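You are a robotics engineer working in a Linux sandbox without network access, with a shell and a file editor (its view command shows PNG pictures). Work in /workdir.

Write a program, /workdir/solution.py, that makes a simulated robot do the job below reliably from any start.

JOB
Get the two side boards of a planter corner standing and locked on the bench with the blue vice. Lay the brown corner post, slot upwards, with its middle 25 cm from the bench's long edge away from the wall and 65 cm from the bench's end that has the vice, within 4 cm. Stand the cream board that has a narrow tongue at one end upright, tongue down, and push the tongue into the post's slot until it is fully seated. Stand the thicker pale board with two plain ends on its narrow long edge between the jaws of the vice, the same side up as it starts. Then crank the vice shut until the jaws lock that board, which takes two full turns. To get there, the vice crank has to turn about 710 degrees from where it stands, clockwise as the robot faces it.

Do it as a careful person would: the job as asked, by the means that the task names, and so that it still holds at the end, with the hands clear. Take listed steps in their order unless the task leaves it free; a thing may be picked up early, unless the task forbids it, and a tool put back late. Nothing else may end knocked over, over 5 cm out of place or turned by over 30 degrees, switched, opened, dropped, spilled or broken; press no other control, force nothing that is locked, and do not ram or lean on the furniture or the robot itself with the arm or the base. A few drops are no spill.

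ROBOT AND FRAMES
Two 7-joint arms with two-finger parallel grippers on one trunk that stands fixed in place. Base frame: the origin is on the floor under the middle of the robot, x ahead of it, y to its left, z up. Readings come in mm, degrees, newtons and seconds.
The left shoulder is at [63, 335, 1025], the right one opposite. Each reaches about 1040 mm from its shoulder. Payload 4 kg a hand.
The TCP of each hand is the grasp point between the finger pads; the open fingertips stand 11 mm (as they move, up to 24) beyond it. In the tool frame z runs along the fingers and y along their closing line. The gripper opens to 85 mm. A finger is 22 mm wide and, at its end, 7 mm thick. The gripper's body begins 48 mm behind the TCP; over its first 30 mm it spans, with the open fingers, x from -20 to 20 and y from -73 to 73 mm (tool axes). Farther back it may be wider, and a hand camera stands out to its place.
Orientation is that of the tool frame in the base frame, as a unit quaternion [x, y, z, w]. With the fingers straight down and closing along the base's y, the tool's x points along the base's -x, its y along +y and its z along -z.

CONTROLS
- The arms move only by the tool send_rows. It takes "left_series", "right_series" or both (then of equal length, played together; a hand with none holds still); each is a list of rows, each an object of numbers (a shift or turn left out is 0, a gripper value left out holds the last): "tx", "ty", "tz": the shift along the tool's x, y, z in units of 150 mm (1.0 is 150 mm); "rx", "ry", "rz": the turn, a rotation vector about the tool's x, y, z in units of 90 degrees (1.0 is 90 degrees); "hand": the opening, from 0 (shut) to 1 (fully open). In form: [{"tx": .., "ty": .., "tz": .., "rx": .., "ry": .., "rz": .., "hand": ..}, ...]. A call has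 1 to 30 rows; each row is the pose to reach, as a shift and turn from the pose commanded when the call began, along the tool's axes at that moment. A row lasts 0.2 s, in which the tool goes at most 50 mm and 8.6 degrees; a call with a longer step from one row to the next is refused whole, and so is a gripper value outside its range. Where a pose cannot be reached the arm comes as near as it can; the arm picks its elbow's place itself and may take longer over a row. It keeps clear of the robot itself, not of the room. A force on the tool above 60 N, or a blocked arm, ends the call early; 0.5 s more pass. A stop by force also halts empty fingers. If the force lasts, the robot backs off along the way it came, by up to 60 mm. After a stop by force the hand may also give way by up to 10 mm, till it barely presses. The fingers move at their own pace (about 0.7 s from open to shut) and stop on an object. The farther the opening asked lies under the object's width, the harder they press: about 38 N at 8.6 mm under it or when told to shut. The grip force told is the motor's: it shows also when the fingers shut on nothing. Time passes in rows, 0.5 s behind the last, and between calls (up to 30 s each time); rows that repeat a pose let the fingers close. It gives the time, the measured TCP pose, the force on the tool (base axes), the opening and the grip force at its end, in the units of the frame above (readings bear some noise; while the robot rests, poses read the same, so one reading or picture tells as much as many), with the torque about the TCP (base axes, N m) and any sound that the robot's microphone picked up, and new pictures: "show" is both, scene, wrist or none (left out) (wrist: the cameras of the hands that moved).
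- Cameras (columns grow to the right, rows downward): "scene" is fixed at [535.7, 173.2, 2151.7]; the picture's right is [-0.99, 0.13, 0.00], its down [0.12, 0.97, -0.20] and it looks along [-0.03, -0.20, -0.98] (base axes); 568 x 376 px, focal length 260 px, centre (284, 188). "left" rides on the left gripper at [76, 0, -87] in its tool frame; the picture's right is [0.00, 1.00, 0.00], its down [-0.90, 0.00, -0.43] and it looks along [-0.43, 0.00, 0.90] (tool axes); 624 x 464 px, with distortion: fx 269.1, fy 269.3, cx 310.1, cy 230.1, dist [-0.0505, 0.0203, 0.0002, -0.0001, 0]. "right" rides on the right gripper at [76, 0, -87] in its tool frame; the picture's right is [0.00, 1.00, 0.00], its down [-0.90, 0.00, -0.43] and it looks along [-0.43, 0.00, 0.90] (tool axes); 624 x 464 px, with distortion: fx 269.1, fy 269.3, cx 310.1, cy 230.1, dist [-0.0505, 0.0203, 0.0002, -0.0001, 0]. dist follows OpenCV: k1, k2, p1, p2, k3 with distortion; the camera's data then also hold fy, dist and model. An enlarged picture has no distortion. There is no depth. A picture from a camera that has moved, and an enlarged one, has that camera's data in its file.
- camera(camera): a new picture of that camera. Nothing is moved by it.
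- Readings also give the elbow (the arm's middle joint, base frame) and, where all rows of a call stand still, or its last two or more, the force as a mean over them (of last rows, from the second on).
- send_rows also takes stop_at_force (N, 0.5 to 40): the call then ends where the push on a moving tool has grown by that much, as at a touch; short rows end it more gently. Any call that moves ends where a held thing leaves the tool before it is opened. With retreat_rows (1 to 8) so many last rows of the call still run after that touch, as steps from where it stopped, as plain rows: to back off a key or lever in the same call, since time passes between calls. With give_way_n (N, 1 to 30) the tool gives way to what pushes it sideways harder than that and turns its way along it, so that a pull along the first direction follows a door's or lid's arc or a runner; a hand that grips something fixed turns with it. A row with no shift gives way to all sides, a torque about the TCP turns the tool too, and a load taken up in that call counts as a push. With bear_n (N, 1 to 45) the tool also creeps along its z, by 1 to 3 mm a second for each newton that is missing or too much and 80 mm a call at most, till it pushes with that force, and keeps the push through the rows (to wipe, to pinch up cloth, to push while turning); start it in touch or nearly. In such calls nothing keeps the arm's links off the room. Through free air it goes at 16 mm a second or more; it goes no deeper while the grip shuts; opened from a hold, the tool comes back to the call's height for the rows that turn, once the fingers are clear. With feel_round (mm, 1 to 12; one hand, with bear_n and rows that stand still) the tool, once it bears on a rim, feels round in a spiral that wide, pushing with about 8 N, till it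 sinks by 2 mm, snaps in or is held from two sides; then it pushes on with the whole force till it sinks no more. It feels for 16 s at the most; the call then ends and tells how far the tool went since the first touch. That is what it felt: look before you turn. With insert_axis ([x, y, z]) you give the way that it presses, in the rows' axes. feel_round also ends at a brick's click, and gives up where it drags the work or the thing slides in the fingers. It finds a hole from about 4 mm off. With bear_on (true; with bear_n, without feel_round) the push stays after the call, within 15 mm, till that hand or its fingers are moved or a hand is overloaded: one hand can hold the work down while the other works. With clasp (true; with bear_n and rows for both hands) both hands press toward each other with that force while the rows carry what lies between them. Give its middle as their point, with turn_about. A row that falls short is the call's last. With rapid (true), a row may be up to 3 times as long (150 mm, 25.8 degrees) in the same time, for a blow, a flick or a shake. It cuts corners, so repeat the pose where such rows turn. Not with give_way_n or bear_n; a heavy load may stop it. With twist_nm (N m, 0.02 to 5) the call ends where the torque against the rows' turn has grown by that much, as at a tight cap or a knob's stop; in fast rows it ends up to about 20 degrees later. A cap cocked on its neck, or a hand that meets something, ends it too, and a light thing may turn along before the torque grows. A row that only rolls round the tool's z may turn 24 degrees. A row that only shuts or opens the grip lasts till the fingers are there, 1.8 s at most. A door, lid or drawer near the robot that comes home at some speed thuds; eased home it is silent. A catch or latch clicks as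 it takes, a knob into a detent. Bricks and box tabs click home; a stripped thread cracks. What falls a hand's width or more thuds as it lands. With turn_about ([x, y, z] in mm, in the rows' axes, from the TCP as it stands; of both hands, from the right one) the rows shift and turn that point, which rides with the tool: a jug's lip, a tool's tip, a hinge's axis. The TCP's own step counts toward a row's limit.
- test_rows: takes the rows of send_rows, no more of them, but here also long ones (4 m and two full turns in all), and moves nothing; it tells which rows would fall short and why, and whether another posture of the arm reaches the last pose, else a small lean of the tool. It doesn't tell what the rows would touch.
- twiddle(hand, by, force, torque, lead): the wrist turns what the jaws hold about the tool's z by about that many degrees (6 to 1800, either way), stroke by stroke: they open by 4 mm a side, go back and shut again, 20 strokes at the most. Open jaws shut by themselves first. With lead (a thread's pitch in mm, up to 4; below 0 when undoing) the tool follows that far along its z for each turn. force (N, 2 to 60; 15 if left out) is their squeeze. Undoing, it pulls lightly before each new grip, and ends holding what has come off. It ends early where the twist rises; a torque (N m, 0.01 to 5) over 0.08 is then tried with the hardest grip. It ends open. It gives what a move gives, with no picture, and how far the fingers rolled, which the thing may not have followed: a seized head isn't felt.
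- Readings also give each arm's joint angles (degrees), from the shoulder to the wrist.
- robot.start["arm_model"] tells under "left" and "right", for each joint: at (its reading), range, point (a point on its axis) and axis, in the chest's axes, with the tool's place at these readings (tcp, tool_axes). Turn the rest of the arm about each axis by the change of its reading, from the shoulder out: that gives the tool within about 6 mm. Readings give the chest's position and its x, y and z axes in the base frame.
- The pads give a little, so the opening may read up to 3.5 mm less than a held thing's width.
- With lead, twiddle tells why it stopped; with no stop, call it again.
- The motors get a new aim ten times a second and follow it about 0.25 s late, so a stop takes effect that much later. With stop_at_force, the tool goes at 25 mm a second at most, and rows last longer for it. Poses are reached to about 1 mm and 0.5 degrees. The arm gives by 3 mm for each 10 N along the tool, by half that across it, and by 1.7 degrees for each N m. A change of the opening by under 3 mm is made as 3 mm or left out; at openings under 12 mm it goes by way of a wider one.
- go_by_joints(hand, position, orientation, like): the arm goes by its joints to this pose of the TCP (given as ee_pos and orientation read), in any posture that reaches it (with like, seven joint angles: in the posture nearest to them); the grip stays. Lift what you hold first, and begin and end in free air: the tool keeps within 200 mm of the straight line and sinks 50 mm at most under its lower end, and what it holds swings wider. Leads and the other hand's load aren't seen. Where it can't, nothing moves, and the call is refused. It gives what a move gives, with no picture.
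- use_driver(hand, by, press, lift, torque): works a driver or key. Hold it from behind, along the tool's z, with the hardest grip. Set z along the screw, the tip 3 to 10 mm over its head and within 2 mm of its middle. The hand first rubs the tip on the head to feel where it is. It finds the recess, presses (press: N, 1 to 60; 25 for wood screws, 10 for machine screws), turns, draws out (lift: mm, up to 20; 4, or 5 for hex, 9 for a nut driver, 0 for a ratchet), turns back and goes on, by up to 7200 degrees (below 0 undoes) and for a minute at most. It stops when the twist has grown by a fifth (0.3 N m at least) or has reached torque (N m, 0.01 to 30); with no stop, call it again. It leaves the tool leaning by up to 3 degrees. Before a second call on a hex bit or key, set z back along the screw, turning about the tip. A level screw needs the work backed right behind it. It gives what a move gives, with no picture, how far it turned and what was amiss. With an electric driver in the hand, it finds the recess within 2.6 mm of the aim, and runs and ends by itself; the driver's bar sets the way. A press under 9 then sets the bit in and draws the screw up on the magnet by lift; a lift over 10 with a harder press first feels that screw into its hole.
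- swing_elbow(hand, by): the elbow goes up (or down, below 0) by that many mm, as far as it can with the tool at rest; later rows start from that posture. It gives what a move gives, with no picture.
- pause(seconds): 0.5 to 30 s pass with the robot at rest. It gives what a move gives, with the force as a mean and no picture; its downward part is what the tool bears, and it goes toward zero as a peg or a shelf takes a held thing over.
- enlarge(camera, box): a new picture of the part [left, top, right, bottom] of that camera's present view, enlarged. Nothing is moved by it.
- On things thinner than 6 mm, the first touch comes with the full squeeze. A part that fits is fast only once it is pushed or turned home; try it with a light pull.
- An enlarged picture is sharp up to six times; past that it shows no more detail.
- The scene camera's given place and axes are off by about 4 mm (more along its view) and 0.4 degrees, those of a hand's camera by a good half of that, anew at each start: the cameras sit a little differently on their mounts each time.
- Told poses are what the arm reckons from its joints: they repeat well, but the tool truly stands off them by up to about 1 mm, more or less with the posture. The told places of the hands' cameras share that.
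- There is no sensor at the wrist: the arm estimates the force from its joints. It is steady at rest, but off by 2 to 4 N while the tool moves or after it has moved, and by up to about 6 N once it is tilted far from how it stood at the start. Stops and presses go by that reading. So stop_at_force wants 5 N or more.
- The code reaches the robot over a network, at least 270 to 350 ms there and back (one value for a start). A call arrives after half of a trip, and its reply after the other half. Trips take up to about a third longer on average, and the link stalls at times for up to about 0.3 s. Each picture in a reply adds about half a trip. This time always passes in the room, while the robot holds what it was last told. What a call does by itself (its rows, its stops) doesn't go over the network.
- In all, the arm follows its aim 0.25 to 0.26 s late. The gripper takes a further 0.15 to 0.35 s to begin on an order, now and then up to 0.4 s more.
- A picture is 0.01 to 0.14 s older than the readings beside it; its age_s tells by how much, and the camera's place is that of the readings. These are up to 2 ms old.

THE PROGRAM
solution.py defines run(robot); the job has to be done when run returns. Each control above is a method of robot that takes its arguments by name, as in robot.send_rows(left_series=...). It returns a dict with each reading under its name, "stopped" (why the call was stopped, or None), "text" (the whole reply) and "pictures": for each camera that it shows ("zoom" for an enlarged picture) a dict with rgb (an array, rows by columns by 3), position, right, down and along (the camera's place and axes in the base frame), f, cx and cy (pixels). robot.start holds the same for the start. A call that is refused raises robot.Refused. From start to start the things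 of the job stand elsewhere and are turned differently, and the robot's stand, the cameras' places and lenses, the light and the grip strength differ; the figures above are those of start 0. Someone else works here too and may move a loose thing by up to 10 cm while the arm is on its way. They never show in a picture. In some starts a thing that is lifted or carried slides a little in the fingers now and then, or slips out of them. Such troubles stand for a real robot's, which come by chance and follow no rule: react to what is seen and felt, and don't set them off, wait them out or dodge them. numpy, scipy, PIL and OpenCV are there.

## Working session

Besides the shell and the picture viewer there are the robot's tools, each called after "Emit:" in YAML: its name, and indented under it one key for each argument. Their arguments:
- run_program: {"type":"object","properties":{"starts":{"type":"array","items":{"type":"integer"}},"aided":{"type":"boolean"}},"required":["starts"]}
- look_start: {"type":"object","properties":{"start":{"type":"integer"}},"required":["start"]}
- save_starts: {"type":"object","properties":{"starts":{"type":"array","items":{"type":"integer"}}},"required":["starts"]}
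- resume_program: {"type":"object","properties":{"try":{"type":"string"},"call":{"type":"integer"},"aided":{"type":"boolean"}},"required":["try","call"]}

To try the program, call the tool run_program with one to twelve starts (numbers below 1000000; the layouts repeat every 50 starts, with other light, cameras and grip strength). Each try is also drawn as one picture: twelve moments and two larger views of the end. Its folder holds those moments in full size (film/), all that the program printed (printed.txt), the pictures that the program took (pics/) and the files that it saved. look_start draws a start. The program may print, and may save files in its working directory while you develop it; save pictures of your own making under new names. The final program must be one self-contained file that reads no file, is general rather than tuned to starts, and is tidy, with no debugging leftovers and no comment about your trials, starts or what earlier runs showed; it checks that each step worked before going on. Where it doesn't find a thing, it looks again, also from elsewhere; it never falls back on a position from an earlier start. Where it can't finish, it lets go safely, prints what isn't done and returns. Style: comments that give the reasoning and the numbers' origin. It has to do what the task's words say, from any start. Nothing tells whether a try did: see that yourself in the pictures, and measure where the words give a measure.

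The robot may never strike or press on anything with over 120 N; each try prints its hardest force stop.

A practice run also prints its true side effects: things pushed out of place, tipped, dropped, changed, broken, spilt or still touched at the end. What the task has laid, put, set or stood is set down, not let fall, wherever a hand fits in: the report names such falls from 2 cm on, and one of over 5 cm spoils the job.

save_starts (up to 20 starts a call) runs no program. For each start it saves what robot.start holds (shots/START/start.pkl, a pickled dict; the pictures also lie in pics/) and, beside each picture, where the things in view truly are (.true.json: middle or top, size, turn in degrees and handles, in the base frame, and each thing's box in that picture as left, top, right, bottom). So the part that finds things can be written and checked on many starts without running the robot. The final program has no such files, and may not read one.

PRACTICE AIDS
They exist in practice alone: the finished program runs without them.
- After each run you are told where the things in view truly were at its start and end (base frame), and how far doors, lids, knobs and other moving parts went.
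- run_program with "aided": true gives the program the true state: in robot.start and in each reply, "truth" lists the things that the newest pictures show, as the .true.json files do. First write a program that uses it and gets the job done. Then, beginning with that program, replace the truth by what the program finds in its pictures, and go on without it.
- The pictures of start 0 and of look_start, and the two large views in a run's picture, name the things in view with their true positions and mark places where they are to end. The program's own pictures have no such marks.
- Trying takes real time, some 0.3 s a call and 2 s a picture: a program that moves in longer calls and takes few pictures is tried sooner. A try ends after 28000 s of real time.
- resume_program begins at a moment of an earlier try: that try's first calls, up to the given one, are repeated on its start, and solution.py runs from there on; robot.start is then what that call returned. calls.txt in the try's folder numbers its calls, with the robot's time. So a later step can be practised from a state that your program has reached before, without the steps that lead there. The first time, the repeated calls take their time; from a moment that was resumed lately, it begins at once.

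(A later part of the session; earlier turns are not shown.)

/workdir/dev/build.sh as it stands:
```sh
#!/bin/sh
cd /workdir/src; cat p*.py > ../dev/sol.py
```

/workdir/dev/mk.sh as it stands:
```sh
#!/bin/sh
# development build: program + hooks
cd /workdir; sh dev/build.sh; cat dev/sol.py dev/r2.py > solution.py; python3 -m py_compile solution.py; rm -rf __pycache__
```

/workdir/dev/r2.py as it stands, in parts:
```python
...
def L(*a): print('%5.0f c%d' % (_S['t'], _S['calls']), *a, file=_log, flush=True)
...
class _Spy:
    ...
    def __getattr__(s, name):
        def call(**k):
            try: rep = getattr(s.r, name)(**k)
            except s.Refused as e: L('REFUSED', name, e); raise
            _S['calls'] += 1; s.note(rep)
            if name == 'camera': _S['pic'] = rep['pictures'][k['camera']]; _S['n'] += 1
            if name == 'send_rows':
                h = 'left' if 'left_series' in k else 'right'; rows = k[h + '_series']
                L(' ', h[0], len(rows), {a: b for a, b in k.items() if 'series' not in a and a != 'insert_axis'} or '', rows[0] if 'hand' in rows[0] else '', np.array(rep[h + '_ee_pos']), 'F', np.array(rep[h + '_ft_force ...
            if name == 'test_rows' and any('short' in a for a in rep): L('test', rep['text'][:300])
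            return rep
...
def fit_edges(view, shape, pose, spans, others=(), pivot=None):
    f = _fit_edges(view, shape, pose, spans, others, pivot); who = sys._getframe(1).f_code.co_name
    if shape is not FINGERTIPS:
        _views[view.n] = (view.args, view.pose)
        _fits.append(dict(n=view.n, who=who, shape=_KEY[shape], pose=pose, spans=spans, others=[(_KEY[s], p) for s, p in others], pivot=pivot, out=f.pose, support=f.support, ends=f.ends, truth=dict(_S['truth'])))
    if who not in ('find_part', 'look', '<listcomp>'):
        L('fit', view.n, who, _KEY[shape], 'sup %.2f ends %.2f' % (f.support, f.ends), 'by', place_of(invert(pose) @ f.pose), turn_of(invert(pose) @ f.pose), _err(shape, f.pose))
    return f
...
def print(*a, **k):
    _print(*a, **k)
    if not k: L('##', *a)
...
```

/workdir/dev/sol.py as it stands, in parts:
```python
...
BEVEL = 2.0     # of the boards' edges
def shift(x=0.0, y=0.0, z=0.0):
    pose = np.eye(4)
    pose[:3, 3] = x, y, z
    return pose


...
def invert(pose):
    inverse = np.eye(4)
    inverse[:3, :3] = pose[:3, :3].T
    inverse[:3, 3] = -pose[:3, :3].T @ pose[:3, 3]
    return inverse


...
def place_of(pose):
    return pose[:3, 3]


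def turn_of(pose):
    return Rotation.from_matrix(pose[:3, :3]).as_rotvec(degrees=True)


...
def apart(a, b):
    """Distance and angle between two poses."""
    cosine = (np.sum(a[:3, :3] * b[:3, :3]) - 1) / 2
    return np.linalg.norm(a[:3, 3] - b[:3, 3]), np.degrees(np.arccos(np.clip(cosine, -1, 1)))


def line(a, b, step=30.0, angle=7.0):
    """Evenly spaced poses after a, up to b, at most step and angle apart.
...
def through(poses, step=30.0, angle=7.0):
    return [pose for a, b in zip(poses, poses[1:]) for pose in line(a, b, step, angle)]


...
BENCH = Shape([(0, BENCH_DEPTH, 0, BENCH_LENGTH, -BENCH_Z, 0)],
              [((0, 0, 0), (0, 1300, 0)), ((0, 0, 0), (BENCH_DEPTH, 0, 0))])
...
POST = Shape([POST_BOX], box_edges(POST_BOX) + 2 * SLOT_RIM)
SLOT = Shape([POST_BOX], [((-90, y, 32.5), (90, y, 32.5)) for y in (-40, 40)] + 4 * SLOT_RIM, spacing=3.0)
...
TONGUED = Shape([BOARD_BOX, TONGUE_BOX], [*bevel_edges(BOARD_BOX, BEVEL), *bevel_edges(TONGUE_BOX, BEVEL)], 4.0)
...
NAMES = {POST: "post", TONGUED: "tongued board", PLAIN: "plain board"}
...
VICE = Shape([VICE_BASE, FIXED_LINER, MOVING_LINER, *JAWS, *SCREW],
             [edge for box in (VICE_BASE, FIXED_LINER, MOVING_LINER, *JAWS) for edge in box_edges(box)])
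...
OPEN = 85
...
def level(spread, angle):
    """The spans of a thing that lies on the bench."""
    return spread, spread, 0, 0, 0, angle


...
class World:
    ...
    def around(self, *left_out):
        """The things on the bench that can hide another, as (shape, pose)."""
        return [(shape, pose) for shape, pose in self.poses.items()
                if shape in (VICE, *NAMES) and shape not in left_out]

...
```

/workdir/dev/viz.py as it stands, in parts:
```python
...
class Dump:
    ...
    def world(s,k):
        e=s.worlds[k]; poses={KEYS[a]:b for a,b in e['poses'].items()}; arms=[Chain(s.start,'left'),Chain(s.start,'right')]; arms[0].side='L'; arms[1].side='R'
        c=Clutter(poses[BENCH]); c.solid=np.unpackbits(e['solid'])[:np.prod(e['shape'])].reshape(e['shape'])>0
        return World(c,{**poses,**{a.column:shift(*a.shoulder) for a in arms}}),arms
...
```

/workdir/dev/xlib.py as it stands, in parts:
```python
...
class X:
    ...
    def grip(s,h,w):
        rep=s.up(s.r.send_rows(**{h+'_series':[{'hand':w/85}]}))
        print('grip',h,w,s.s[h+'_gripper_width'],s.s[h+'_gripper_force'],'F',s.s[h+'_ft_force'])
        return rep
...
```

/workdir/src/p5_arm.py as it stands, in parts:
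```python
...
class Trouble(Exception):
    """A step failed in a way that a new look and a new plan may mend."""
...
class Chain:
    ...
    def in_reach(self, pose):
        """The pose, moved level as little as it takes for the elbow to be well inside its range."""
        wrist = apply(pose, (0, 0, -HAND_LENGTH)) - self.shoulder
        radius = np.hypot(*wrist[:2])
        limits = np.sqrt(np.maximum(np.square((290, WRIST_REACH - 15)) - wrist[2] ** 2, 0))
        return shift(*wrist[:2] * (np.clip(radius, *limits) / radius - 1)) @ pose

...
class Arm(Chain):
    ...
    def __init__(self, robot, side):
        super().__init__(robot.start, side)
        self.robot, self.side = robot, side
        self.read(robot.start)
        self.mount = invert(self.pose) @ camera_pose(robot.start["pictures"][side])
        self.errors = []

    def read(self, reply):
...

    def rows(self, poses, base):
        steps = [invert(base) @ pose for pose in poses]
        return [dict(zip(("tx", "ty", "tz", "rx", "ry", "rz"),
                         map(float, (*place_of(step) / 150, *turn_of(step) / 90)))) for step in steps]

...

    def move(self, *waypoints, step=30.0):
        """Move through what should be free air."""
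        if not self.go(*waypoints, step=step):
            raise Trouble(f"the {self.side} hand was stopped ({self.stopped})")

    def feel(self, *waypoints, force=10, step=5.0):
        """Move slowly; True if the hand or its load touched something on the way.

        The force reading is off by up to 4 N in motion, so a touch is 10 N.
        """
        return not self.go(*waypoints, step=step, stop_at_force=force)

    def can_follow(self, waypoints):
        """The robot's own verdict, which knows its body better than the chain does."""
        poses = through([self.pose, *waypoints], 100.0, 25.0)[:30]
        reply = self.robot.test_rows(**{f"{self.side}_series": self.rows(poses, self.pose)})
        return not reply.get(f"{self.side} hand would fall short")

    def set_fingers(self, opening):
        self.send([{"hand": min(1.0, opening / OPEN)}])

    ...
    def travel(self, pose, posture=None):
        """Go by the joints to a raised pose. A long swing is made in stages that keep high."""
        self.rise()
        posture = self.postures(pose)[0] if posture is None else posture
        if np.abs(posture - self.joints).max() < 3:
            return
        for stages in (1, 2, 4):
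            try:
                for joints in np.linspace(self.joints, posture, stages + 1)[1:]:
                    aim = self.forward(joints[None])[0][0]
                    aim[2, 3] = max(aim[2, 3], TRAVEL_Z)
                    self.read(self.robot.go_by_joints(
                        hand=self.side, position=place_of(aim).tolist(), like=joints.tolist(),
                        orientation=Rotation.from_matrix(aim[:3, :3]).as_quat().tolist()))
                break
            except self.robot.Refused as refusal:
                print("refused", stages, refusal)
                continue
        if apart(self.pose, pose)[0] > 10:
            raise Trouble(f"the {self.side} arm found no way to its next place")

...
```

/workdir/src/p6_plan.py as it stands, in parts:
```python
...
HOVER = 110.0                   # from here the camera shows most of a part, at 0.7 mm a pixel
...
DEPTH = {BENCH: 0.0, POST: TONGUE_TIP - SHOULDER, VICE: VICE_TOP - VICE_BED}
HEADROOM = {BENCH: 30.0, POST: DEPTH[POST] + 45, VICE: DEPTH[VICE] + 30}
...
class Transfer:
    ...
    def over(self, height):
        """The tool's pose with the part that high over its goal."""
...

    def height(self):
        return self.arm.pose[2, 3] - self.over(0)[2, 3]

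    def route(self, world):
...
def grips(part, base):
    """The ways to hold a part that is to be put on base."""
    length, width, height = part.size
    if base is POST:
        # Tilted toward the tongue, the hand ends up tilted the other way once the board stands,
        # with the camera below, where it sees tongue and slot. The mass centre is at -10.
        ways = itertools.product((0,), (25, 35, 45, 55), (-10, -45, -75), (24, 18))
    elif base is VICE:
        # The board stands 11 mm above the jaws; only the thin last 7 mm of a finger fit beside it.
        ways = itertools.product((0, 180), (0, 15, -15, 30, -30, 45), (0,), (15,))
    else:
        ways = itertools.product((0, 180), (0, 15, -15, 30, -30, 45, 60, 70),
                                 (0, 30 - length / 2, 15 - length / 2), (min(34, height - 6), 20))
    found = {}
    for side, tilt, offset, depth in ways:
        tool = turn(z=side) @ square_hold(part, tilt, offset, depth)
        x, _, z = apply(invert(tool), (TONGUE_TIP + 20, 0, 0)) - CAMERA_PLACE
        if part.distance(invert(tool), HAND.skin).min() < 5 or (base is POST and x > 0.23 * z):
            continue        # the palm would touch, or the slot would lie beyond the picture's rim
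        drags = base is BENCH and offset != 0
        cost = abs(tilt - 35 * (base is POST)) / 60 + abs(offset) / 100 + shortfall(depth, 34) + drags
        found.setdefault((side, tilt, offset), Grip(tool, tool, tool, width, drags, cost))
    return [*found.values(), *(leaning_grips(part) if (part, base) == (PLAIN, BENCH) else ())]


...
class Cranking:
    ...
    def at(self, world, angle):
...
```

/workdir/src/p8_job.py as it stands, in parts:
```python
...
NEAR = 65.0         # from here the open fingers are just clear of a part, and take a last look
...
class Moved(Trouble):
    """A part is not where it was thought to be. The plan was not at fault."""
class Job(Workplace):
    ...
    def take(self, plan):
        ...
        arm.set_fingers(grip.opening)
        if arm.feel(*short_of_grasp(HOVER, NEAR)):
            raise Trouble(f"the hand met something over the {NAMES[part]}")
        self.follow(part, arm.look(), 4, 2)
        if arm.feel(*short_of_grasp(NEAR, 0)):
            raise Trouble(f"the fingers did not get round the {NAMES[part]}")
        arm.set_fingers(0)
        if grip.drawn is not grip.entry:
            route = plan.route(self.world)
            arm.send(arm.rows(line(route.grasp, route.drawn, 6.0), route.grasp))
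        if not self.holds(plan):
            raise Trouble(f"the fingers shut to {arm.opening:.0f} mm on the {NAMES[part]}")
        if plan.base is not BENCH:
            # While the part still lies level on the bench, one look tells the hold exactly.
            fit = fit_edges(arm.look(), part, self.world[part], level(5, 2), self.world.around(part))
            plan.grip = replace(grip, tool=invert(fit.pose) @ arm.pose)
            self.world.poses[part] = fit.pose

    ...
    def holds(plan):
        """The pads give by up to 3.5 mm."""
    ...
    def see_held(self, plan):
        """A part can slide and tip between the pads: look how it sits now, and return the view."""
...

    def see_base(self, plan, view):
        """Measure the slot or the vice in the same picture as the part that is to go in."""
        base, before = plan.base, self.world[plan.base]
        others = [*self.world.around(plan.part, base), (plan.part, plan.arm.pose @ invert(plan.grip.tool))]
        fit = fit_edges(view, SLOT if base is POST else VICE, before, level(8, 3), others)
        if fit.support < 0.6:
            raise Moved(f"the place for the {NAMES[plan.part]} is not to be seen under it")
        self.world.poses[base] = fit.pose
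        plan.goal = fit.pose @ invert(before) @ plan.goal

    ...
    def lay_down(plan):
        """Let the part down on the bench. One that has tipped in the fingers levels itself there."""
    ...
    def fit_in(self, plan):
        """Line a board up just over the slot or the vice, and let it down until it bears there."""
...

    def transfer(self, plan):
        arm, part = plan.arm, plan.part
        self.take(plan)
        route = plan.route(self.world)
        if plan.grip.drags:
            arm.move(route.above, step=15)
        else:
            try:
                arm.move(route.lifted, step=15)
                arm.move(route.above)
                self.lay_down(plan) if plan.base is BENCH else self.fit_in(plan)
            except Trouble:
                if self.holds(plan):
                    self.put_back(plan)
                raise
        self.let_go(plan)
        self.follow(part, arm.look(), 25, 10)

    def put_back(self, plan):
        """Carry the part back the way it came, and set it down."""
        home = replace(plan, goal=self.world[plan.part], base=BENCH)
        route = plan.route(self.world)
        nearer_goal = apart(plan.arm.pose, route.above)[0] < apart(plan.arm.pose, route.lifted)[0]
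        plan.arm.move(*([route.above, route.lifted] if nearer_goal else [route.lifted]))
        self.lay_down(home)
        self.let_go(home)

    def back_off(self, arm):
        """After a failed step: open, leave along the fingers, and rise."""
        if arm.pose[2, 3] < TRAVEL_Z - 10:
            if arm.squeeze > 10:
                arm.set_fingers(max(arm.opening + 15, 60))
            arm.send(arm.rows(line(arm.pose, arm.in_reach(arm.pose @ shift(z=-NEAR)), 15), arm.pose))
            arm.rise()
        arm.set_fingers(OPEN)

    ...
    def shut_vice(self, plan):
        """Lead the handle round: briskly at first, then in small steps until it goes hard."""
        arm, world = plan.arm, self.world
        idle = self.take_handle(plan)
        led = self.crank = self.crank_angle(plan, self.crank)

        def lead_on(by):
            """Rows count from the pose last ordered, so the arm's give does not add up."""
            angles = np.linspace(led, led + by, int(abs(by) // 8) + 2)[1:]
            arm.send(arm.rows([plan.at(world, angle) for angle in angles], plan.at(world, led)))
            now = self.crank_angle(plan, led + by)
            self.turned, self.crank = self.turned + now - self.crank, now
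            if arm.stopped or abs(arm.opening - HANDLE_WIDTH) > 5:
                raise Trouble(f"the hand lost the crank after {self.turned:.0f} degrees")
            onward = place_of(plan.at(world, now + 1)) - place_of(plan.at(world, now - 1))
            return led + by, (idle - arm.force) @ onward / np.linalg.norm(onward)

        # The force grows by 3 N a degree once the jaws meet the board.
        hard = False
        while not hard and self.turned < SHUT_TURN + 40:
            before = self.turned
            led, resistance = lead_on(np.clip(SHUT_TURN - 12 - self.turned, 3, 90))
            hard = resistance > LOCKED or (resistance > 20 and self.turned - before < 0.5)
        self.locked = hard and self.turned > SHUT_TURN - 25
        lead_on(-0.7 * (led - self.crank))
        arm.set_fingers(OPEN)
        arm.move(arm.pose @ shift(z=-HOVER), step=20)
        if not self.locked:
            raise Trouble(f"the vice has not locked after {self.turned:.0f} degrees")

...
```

```bash
cd /workdir; python3 - <<'E'
p='src/p5_arm.py'; s=open(p).read()
old=s[s.index('    def rows(self'):s.index('    def move(self')]
new='''    def series(self, poses, base):
        steps = [invert(base) @ pose for pose in poses]
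        return {f"{self.side}_series": [
            dict(zip(("tx", "ty", "tz", "rx", "ry", "rz"), map(float, (*place_of(step) / 150, *turn_of(step) / 90))))
            for step in steps]}

    def send(self, poses, base, **options):
        """One call. The robot counts its rows from the pose last ordered, which base stands for."""
        self.read(self.robot.send_rows(**self.series(poses, base), **options))
        self.ordered = self.pose if self.stopped else self.ordered @ invert(base) @ poses[-1]

    def relax(self):
        """The arm is soft, about 1.2 N a mm: take the order back to where the hand really is."""
        if np.greater(apart(self.ordered, self.pose), (2, 1)).any():
            self.send(line(self.ordered, self.pose)[:30], self.ordered)
        self.ordered = self.pose

    def go(self, *waypoints, step=30.0, **options):
        """Move through the waypoints in straight lines; False if the hand did not get through."""
        poses = through([self.pose, *waypoints], step)
        while poses:
            batch, poses = poses[:30], poses[30:]
            self.send(batch, self.pose, **options)
            if not self.stopped and np.greater(apart(self.pose, batch[-1]), (8, 3)).any():
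                self.relax()
                self.stopped = "it fell short"
            if self.stopped:
                return False
        return True

'''
s=s.replace(old,new)
s=s.replace('''        self.read(robot.start)
        self.mount''','''        self.read(robot.start)
        self.ordered = self.pose
        self.mount''')
s=s.replace('''        reply = self.robot.test_rows(**{f"{self.side}_series": self.rows(poses, self.pose)})
''','''        reply = self.robot.test_rows(**self.series(poses, self.pose))
''')
s=s.replace('''        self.send([{"hand": min(1.0, opening / OPEN)}])''','''        self.read(self.robot.send_rows(**{f"{self.side}_series": [{"hand": min(1.0, opening / OPEN)}]}))''')
s=s.replace('''                        orientation=Rotation.from_matrix(aim[:3, :3]).as_quat().tolist()))
''','''                        orientation=Rotation.from_matrix(aim[:3, :3]).as_quat().tolist()))
                    self.ordered = self.pose
''')
s=s.replace('''            except self.robot.Refused as refusal:
                print("refused", stages, refusal)
''','''            except self.robot.Refused:
''')
open(p,'w').write(s)

p='src/p6_plan.py'; s=open(p).read()
s=s.replace("(0, 15, -15, 30, -30, 45), (0,), (15,))","(0, 15, -15, 30, -30, 45), (0,), (18,))")
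open(p,'w').write(s)

p='src/p8_job.py'; s=open(p).read()
s=s.replace('''            route = plan.route(self.world)
            arm.send(arm.rows(line(route.grasp, route.drawn, 6.0), route.grasp))
''','''            arm.send(line(arm.ordered, plan.route(self.world).drawn, 6.0), arm.ordered)
''')
s=s.replace("        if plan.base is not BENCH:\n            # While","        if plan.base is POST:\n            # While")
old=s[s.index('    def see_base('):s.index('    def transfer(')]
new='''    def see_slot(self, plan, view):
        """Measure the slot in the same picture as the tongue, so that the camera's errors cancel."""
        before = self.world[POST]
        others = [*self.world.around(TONGUED, POST), (TONGUED, plan.arm.pose @ invert(plan.grip.tool))]
        fit = fit_edges(view, SLOT, before, level(8, 3), others)
        if fit.support < 0.6:
            raise Moved("the slot is not to be seen under the tongue")
        self.world.poses[POST] = fit.pose
        plan.goal = fit.pose @ invert(before) @ plan.goal

    @staticmethod
    def set_down(plan):
        """Lower the part until it bears. One that has tipped in the fingers levels itself then."""
        arm = plan.arm
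        arm.move(plan.over(HEADROOM[plan.base]))
        if not arm.feel(plan.over(-30)) or plan.height() > 22:
            raise Trouble(f"the {NAMES[plan.part]} does not go down into its place")

    def seat(self, plan):
        """Line the tongue up just over the slot and push it home. If it lands on the rim, try beside."""
        arm, rim = plan.arm, DEPTH[POST] + 8
        self.see_held(plan)
        arm.move(plan.over(plan.height()), plan.over(HEADROOM[POST]))
        for beside in ((0, 0), (0, BEVEL), (0, -BEVEL), (BEVEL, 0), (-BEVEL, 0)):
            for _ in range(3):
                arm.feel(plan.over(rim))
                self.see_slot(plan, self.see_held(plan))
                if apart(arm.pose, plan.over(plan.height()))[0] < 1.5:
                    break
            seated = plan.goal @ shift(0, *beside) @ plan.grip.tool
            way = [shift(z=rim - 3) @ seated, shift(z=-25) @ seated]
            # The tongue may catch on its bevel or rub, so push until that gains no more. The
            # board would slide through the fingers at about 0.7 of their squeeze.
            for _ in range(5):
                before = plan.height()
                arm.feel(*way, force=max(10, arm.squeeze / 2), step=3.0)
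                if before - plan.height() < 1 or plan.height() < -2:
                    break
                way = way[-1:]
            if not self.holds(plan):
                break
            if plan.height() < 2.5:
                return
            arm.move(shift(z=rim - plan.height()) @ arm.pose, step=8)
        raise Trouble("the tongue does not go down into the slot")

    def let_go(self, plan):
        """Open the fingers no wider than there is room for, and draw them off."""
        arm = plan.arm
        self.world.poses[plan.part] = plan.goal
        arm.relax()
        arm.set_fingers(plan.part.size[1] + 6 if plan.base is VICE else plan.grip.opening)
        arm.move(arm.pose @ shift(z=-HOVER), step=15)
        arm.set_fingers(OPEN)

'''
s=s.replace(old,new)
s=s.replace("self.lay_down(plan) if plan.base is BENCH else self.fit_in(plan)","self.seat(plan) if plan.base is POST else self.set_down(plan)")
s=s.replace("self.lay_down(home)","self.set_down(home)")
s=s.replace('''            if arm.squeeze > 10:
                arm.set_fingers(max(arm.opening + 15, 60))
            arm.send(arm.rows(line(arm.pose, arm.in_reach(arm.pose @ shift(z=-NEAR)), 15), arm.pose))
''','''            arm.relax()
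            if arm.squeeze > 10:
                arm.set_fingers(max(arm.opening + 15, 60))
            arm.go(arm.in_reach(arm.pose @ shift(z=-NEAR)), step=15)
''')
s=s.replace('''            """Rows count from the pose last ordered, so the arm's give does not add up."""
''','')
s=s.replace("arm.send(arm.rows([plan.at(world, angle) for angle in angles], plan.at(world, led)))","arm.send([plan.at(world, angle) for angle in angles], plan.at(world, led))")
s=s.replace("        lead_on(-0.7 * (led - self.crank))\n","        arm.relax()\n")
open(p,'w').write(s)
p='dev/r2.py'; s=open(p).read()
s=s.replace("if name == 'test_rows' and","if name == 'go_by_joints': L('  joints', k['hand'][0], np.array(rep[k['hand'] + '_ee_pos']), rep['stopped'] or '') if rep['stopped'] else 0\n            if name == 'test_rows' and")
open(p,'w').write(s)
E
grep -n "rows(" src/*.py; sh dev/mk.sh
```

```text
src/p3_vision.py:4:def contrast_along_rows(colours):
src/p3_vision.py:33:        self.grain = np.median(contrast_along_rows(self.colour))
src/p3_vision.py:130:    return contrast_along_rows(colours)
src/p5_arm.py:158:        self.read(self.robot.send_rows(**self.series(poses, base), **options))
src/p5_arm.py:195:        reply = self.robot.test_rows(**self.series(poses, self.pose))
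src/p5_arm.py:199:        self.read(self.robot.send_rows(**{f"{self.side}_series": [{"hand": min(1.0, opening / OPEN)}]}))
```

Emit:
run_program:
  starts: [2,3,6,7,8,9]
  aided: true

```text
start 2: the program ran to its end; ended at 422 s after 155 calls; force stops 0; side effects: none; picture: runs/020_start2/film.png
truly, at the start (base frame, mm): mortised post middle [643.0, 17.0, 882.0], turned -96.0 degrees; joinery bench top top [830.0, 500.0, 850.0], turned -90.0 degrees; tenoned rail middle [767.0, 276.0, 865.0], turned -76.0 degrees; mortise top [643.0, 17.0, 875.0], turned -96.0 degrees; door rail middle [917.0, -1.0, 885.0], turned 89.0 degrees; vice jaws top [586.0, -280.0, 900.0], turned -90.0 degrees; vice crank middle [399.0, -280.0, 974.0], turned to 0.0 degrees (shut 0.0, open 1800.0); vice jaw middle [536.0, -280.0, 930.0], slid to 0.0 (shut 0.0, open 50.0)
truly, at the end (base frame, mm): mortised post middle [706.0, 151.0, 882.0], turned -61.0 degrees; joinery bench top top [830.0, 500.0, 850.0], turned -90.0 degrees; tenoned rail middle [706.0, 151.0, 976.0], turned -50.0 degrees; mortise top [706.0, 151.0, 875.0], turned -61.0 degrees; door rail middle [978.0, -33.0, 885.0], turned 89.0 degrees; vice jaws top [586.0, -280.0, 900.0], turned -90.0 degrees; vice crank middle [399.0, -280.0, 974.0], turned to 0.0 degrees (shut 0.0, open 1800.0)
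truly, parts that move: vice crank turns from 0 (shut) to 1800 (open) degrees: 0 at the start, 0 to 0 on the way, 0 at the end; vice jaw slides from 0 (shut) to 50 (open) mm: 0 at the start, 0 to 0 on the way, 0 at the end; radio volume knob turns from 0 (shut) to 270 (open) degrees: 0 at the start, 0 to 0 on the way, 0 at the end; radio tuning knob turns from 0 (shut) to 270 (open) degrees: 0 at the start, 0 to 0 on the way, 0 at the end; wax warmer switch turns from 0 (shut) to 90 (open) degrees: 0 at the start, 0 to 0 on the way, 0 at the end
Trying again: the plain board is not where it was.
Trying again: the left arm can't make that way with the tongued board.
Trying again: the left hand was stopped (stopped in row 8 (left hand): the held thing left the tool; the commanded pose is now the measured one).
Giving up: no way is left to stand the plain board in the vice.
Not done: stand the plain board in the vice, lock the vice.
plbL8.6 t-30 x5 l-35 h60 | pobL8.8 t-15 x0 h30 | tobL3.6 t30 x-4 h60 | toSL1.8 t45 x-16 h135 | toSL1.9 t35 x-15 h135 | toSL1.7 t35 x-15 h135 | - sim 422 s, 155 calls, 36 pics

start 3: the program ran to its end; ended at 587 s after 202 calls; force stops 0; side effects: none; picture: runs/020_start3/film.png
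truly, at the start (base frame, mm): mortised post middle [660.0, -73.0, 882.0], turned -75.0 degrees; joinery bench top top [880.0, 450.0, 850.0], turned -90.0 degrees; tenoned rail middle [747.0, 261.0, 865.0], turned 166.0 degrees; mortise top [660.0, -73.0, 875.0], turned -75.0 degrees; door rail middle [886.0, -54.0, 885.0], turned 136.0 degrees; vice jaws top [636.0, -330.0, 900.0], turned -90.0 degrees; vice crank middle [449.0, -330.0, 974.0], turned to 0.0 degrees (shut 0.0, open 1800.0); vice jaw middle [586.0, -330.0, 930.0], slid to 0.0 (shut 0.0, open 50.0)
truly, at the end (base frame, mm): mortised post middle [754.0, 102.0, 882.0], turned -60.0 degrees; joinery bench top top [880.0, 450.0, 850.0], turned -90.0 degrees; tenoned rail middle [754.0, 102.0, 976.0], turned 39.0 degrees; mortise top [754.0, 102.0, 875.0], turned -60.0 degrees; door rail middle [646.0, -328.0, 935.0], turned 90.0 degrees; vice jaws top [636.0, -330.0, 900.0], turned -90.0 degrees; vice crank middle [449.0, -325.0, 974.0], turned to 714.0 degrees (shut 0.0, open 1800.0)
truly, parts that move: vice crank turns from 0 (shut) to 1800 (open) degrees: 0 at the start, 0 to 714 on the way, 714 at the end; vice jaw slides from 0 (shut) to 50 (open) mm: 0 at the start, 0 to 19.8 on the way, 19.8 at the end; radio volume knob turns from 0 (shut) to 270 (open) degrees: 0 at the start, 0 to 0 on the way, 0 at the end; radio tuning knob turns from 0 (shut) to 270 (open) degrees: 0 at the start, 0 to 0 on the way, 0 at the end; wax warmer switch turns from 0 (shut) to 90 (open) degrees: 0 at the start, 0 to 0 on the way, 0 at the end
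Trying again: the left arm can't make that way with the tongued board.
The job is done.
plbL3.8 t-45 x8 h95 | pobL5.0 t-30 x1 h30 | tobL5.9 t-15 x-66 drag h0 | tobL4.0 t-15 x2 h95 | pobL2.5 t-30 x1 h30 | toSL1.7 t35 x-15 h135 | plVR2.1 t30 x-5 h95 | crank left 0.6 [0.42, -0.31, -0.85] sim 586 s, 202 calls, 38 pics

start 6: the program ran to its end; ended at 378 s after 139 calls; force stops 0; side effects: none; picture: runs/020_start6/film.png
truly, at the start (base frame, mm): mortised post middle [574.0, -142.0, 882.0], turned -124.0 degrees; joinery bench top top [780.0, 350.0, 850.0], turned -90.0 degrees; tenoned rail middle [524.0, 403.0, 865.0], turned 62.0 degrees; mortise top [574.0, -142.0, 875.0], turned -124.0 degrees; door rail middle [918.0, -193.0, 885.0], turned 85.0 degrees; vice jaws top [536.0, -430.0, 900.0], turned -90.0 degrees; vice crank middle [349.0, -430.0, 974.0], turned to 0.0 degrees (shut 0.0, open 1800.0); vice jaw middle [486.0, -430.0, 930.0], slid to 0.0 (shut 0.0, open 50.0)
truly, at the end (base frame, mm): mortised post middle [653.0, 1.0, 882.0], turned -150.0 degrees; joinery bench top top [780.0, 350.0, 850.0], turned -90.0 degrees; tenoned rail middle [653.0, 1.0, 976.0], turned 43.0 degrees; mortise top [653.0, 1.0, 875.0], turned -150.0 degrees; door rail middle [545.0, -429.0, 935.0], turned -90.0 degrees; vice jaws top [536.0, -430.0, 900.0], turned -90.0 degrees; vice crank middle [349.0, -425.0, 974.0], turned to 714.6 degrees (shut 0.0, open 1800.0)
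truly, parts that move: vice crank turns from 0 (shut) to 1800 (open) degrees: 0 at the start, 0 to 714.6 on the way, 714.6 at the end; vice jaw slides from 0 (shut) to 50 (open) mm: 0 at the start, 0 to 19.8 on the way, 19.8 at the end; wax warmer switch turns from 0 (shut) to 90 (open) degrees: 0 at the start, 0 to 0 on the way, 0 at the end; radio tuning knob turns from 0 (shut) to 270 (open) degrees: 0 at the start, 0 to 0 on the way, 0 at the end; radio volume knob turns from 0 (shut) to 270 (open) degrees: 0 at the start, 0 to 0 on the way, 0 at the end
The job is done.
plbR6.8 t30 x-5 l35 h30 | pobR1.5 t15 x0 h30 | toSL1.0 t35 x-15 h30 | plVR1.7 t15 x-3 h95 | crank right 0.9 [0.42, 0.78, -0.45] sim 378 s, 139 calls, 26 pics

start 7: the program ran to its end; ended at 431 s after 166 calls; force stops 0; side effects: none; picture: runs/020_start7/film.png
truly, at the start (base frame, mm): mortised post middle [500.0, 76.0, 882.0], turned -83.0 degrees; joinery bench top top [830.0, 500.0, 850.0], turned -90.0 degrees; tenoned rail middle [505.0, 601.0, 865.0], turned 88.0 degrees; mortise top [500.0, 76.0, 875.0], turned -83.0 degrees; door rail middle [703.0, 84.0, 885.0], turned -23.0 degrees; vice jaws top [586.0, -280.0, 900.0], turned -90.0 degrees; vice crank middle [399.0, -280.0, 974.0], turned to 0.0 degrees (shut 0.0, open 1800.0); vice jaw middle [536.0, -280.0, 930.0], slid to 0.0 (shut 0.0, open 50.0)
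truly, at the end (base frame, mm): mortised post middle [708.0, 156.0, 882.0], turned -151.0 degrees; joinery bench top top [830.0, 500.0, 850.0], turned -90.0 degrees; tenoned rail middle [708.0, 156.0, 976.0], turned 176.0 degrees; door rail middle [596.0, -279.0, 935.0], turned -90.0 degrees; vice crank middle [399.0, -275.0, 974.0], turned to 713.9 degrees (shut 0.0, open 1800.0)
truly, parts that move: vice crank turns from 0 (shut) to 1800 (open) degrees: 0 at the start, 0 to 714 on the way, 713.9 at the end; vice jaw slides from 0 (shut) to 50 (open) mm: 0 at the start, 0 to 19.8 on the way, 19.8 at the end; radio volume knob turns from 0 (shut) to 270 (open) degrees: 0 at the start, 0 to 0 on the way, 0 at the end; radio tuning knob turns from 0 (shut) to 270 (open) degrees: 0 at the start, 0 to 0 on the way, 0 at the end; wax warmer switch turns from 0 (shut) to 90 (open) degrees: 0 at the start, 0 to 0 on the way, 0 at the end
The job is done.
plbR1.9 t-45 x8 h30 | pobL1.5 t15 x0 h30 | toSL0.8 t35 x-15 h30 | plVR1.9 t-15 x3 h135 | crank left 0.6 [0.42, -0.31, -0.85] sim 430 s, 166 calls, 33 pics

start 8: the program ran to its end; ended at 744 s after 233 calls; force stops 0; side effects: none; picture: runs/020_start8/film.png
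truly, at the start (base frame, mm): mortised post middle [593.0, 267.0, 882.0], turned -98.0 degrees; joinery bench top top [780.0, 450.0, 850.0], turned -90.0 degrees; tenoned rail middle [559.0, 529.0, 865.0], turned -171.0 degrees; mortise top [593.0, 267.0, 875.0], turned -98.0 degrees; door rail middle [652.0, -28.0, 885.0], turned 0.0 degrees; vice jaws top [536.0, -330.0, 900.0], turned -90.0 degrees; vice crank middle [349.0, -330.0, 974.0], turned to 0.0 degrees (shut 0.0, open 1800.0); vice jaw middle [486.0, -330.0, 930.0], slid to 0.0 (shut 0.0, open 50.0)
truly, at the end (base frame, mm): mortised post middle [655.0, 103.0, 882.0], turned 179.0 degrees; joinery bench top top [780.0, 450.0, 850.0], turned -90.0 degrees; tenoned rail middle [608.0, 220.0, 898.0], turned 88.0 degrees; mortise top [655.0, 103.0, 875.0], turned 179.0 degrees; door rail middle [652.0, -28.0, 885.0], turned 0.0 degrees; vice jaws top [536.0, -330.0, 900.0], turned -90.0 degrees; vice crank middle [349.0, -330.0, 974.0], turned to 0.0 degrees (shut 0.0, open 1800.0); wax warmer plug middle [828.0, 310.0, 980.0], turned -90.0 degrees
truly, parts that move: vice crank turns from 0 (shut) to 1800 (open) degrees: 0 at the start, 0 to 0 on the way, 0 at the end; vice jaw slides from 0 (shut) to 50 (open) mm: 0 at the start, 0 to 0 on the way, 0 at the end; wax warmer switch turns from 0 (shut) to 90 (open) degrees: 0 at the start, 0 to 0 on the way, 0 at the end; radio volume knob turns from 0 (shut) to 270 (open) degrees: 0 at the start, 0 to 0 on the way, 0 at the end; radio tuning knob turns from 0 (shut) to 270 (open) degrees: 0 at the start, 0 to 0 on the way, 0 at the end
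Trying again: the left hand was stopped (stopped in row 12 (left hand): the held thing left the tool; the commanded pose is now the measured one).
Trying again: the tongued board is not where it was.
Trying again: the tongued board is not where it was.
Trying again: the tongued board is not where it was.
Trying again: the tongued board is not where it was.
Trying again: the tongued board is not where it was.
Trying again: the tongued board is not where it was.
Trying again: the tongued board is not where it was.
Trying again: the tongued board is not where it was.
Trying again: the tongued board is not where it was.
Trying again: the tongued board is not where it was.
Trying again: the tongued board is not where it was.
Trying again: the tongued board is not where it was.
Trying again: the tongued board is not where it was.
Not done: seat the tongued board, stand the plain board in the vice, lock the vice.
pobL4.5 t0 x0 h30 | tobL1.4 t0 x0 h30 | toSL0.7 t35 x-15 h30 | tobL1.3 t0 x0 h95 | tobL1.3 t0 x0 h95 | tobL1.3 t0 x0 h95 | tobL1.3 t0 x0 h95 | tobL1.3 t0 x0 h95 | tobL1.3 t0 x0 h95 | tobL1.4 t0 x0 h95 | tobL1.3 t0 x0 h95 | tobL1.4 t0 x0 h95 | tobL1.3 t0 x0 h95 | tobL1.3 t0 x0 h95 | tobL1.3 t0 x0 h95 | tobL1.4 t0 x0 h95 sim 744 s, 233 calls, 61 pics

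start 9: the program ran to its end; ended at 762 s after 252 calls; force stops 0; side effects: none; picture: runs/020_start9/film.png
truly, at the start (base frame, mm): mortised post middle [413.0, 470.0, 882.0], turned 92.0 degrees; joinery bench top top [233.0, 940.0, 850.0], turned -45.0 degrees; tenoned rail middle [230.0, 712.0, 865.0], turned -50.0 degrees; mortise top [413.0, 470.0, 875.0], turned 92.0 degrees; door rail middle [523.0, 729.0, 885.0], turned 170.0 degrees; vice jaws top [612.0, 216.0, 900.0], turned -45.0 degrees; vice crank middle [480.0, 84.0, 974.0], turned to 0.0 degrees (shut 0.0, open 1800.0); vice jaw middle [577.0, 181.0, 930.0], slid to 0.0 (shut 0.0, open 50.0)
truly, at the end (base frame, mm): mortised post middle [413.0, 470.0, 882.0], turned 92.0 degrees; joinery bench top top [233.0, 940.0, 850.0], turned -45.0 degrees; tenoned rail middle [230.0, 712.0, 865.0], turned -50.0 degrees; mortise top [413.0, 470.0, 875.0], turned 92.0 degrees; door rail middle [523.0, 729.0, 885.0], turned 170.0 degrees; vice jaws top [612.0, 216.0, 900.0], turned -45.0 degrees; vice crank middle [480.0, 84.0, 974.0], turned to 0.0 degrees (shut 0.0, open 1800.0); wax warmer plug middle [366.0, 875.0, 980.0], turned -45.0 degrees; radio middle [689.0, 856.0, 946.0], turned -40.0 degrees; radio volume knob middle [695.0, 783.0, 906.0], turned to 0.0 degrees (shut 0.0, open 270.0); radio tuning knob middle [731.0, 753.0, 906.0], turned to 0.0 degrees (shut 0.0, open 270.0); wax warmer cord middle [305.0, 913.0, 870.0]
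truly, parts that move: vice crank turns from 0 (shut) to 1800 (open) degrees: 0 at the start, 0 to 0 on the way, 0 at the end; vice jaw slides from 0 (shut) to 50 (open) mm: 0 at the start, 0 to 0 on the way, 0 at the end; radio volume knob turns from 0 (shut) to 270 (open) degrees: 0 at the start, 0 to 0 on the way, 0 at the end; radio tuning knob turns from 0 (shut) to 270 (open) degrees: 0 at the start, 0 to 0 on the way, 0 at the end
Trying again: the plain board is not where it was.
Trying again: the plain board is not where it was.
Trying again: the plain board is not where it was.
Trying again: the plain board is not where it was.
Trying again: the plain board is not where it was.
Trying again: the plain board is not where it was.
Trying again: the plain board is not where it was.
Trying again: the plain board is not where it was.
Trying again: the plain board is not where it was.
Trying again: the plain board is not where it was.
Trying again: the plain board is not where it was.
Trying again: the plain board is not where it was.
Trying again: the plain board is not where it was.
Trying again: the plain board is not where it was.
Trying again: the plain board is not where it was.
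Trying again: the plain board is not where it was.
Not done: lay the post, seat the tongued board, stand the plain board in the vice, lock the vice.
plbL1.2 t0 x0 h30 | plbL1.2 t0 x0 h30 | plbL1.2 t0 x0 h30 | plbL1.2 t0 x0 h30 | plbL1.2 t0 x0 h30 | plbL1.2 t0 x0 h30 | plbL1.2 t0 x0 h30 | plbL1.2 t0 x0 h30 | plbL1.2 t0 x0 h30 | plbL1.2 t0 x0 h30 | plbL1.2 t0 x0 h30 | plbL1.2 t0 x0 h30 | plbL1.2 t0 x0 h30 | plbL1.2 t0 x0 h30 | plbL1.2 t0 x0 h30 | plbL1.2 t0 x0 h30 sim 761 s, 252 calls, 69 pics
```

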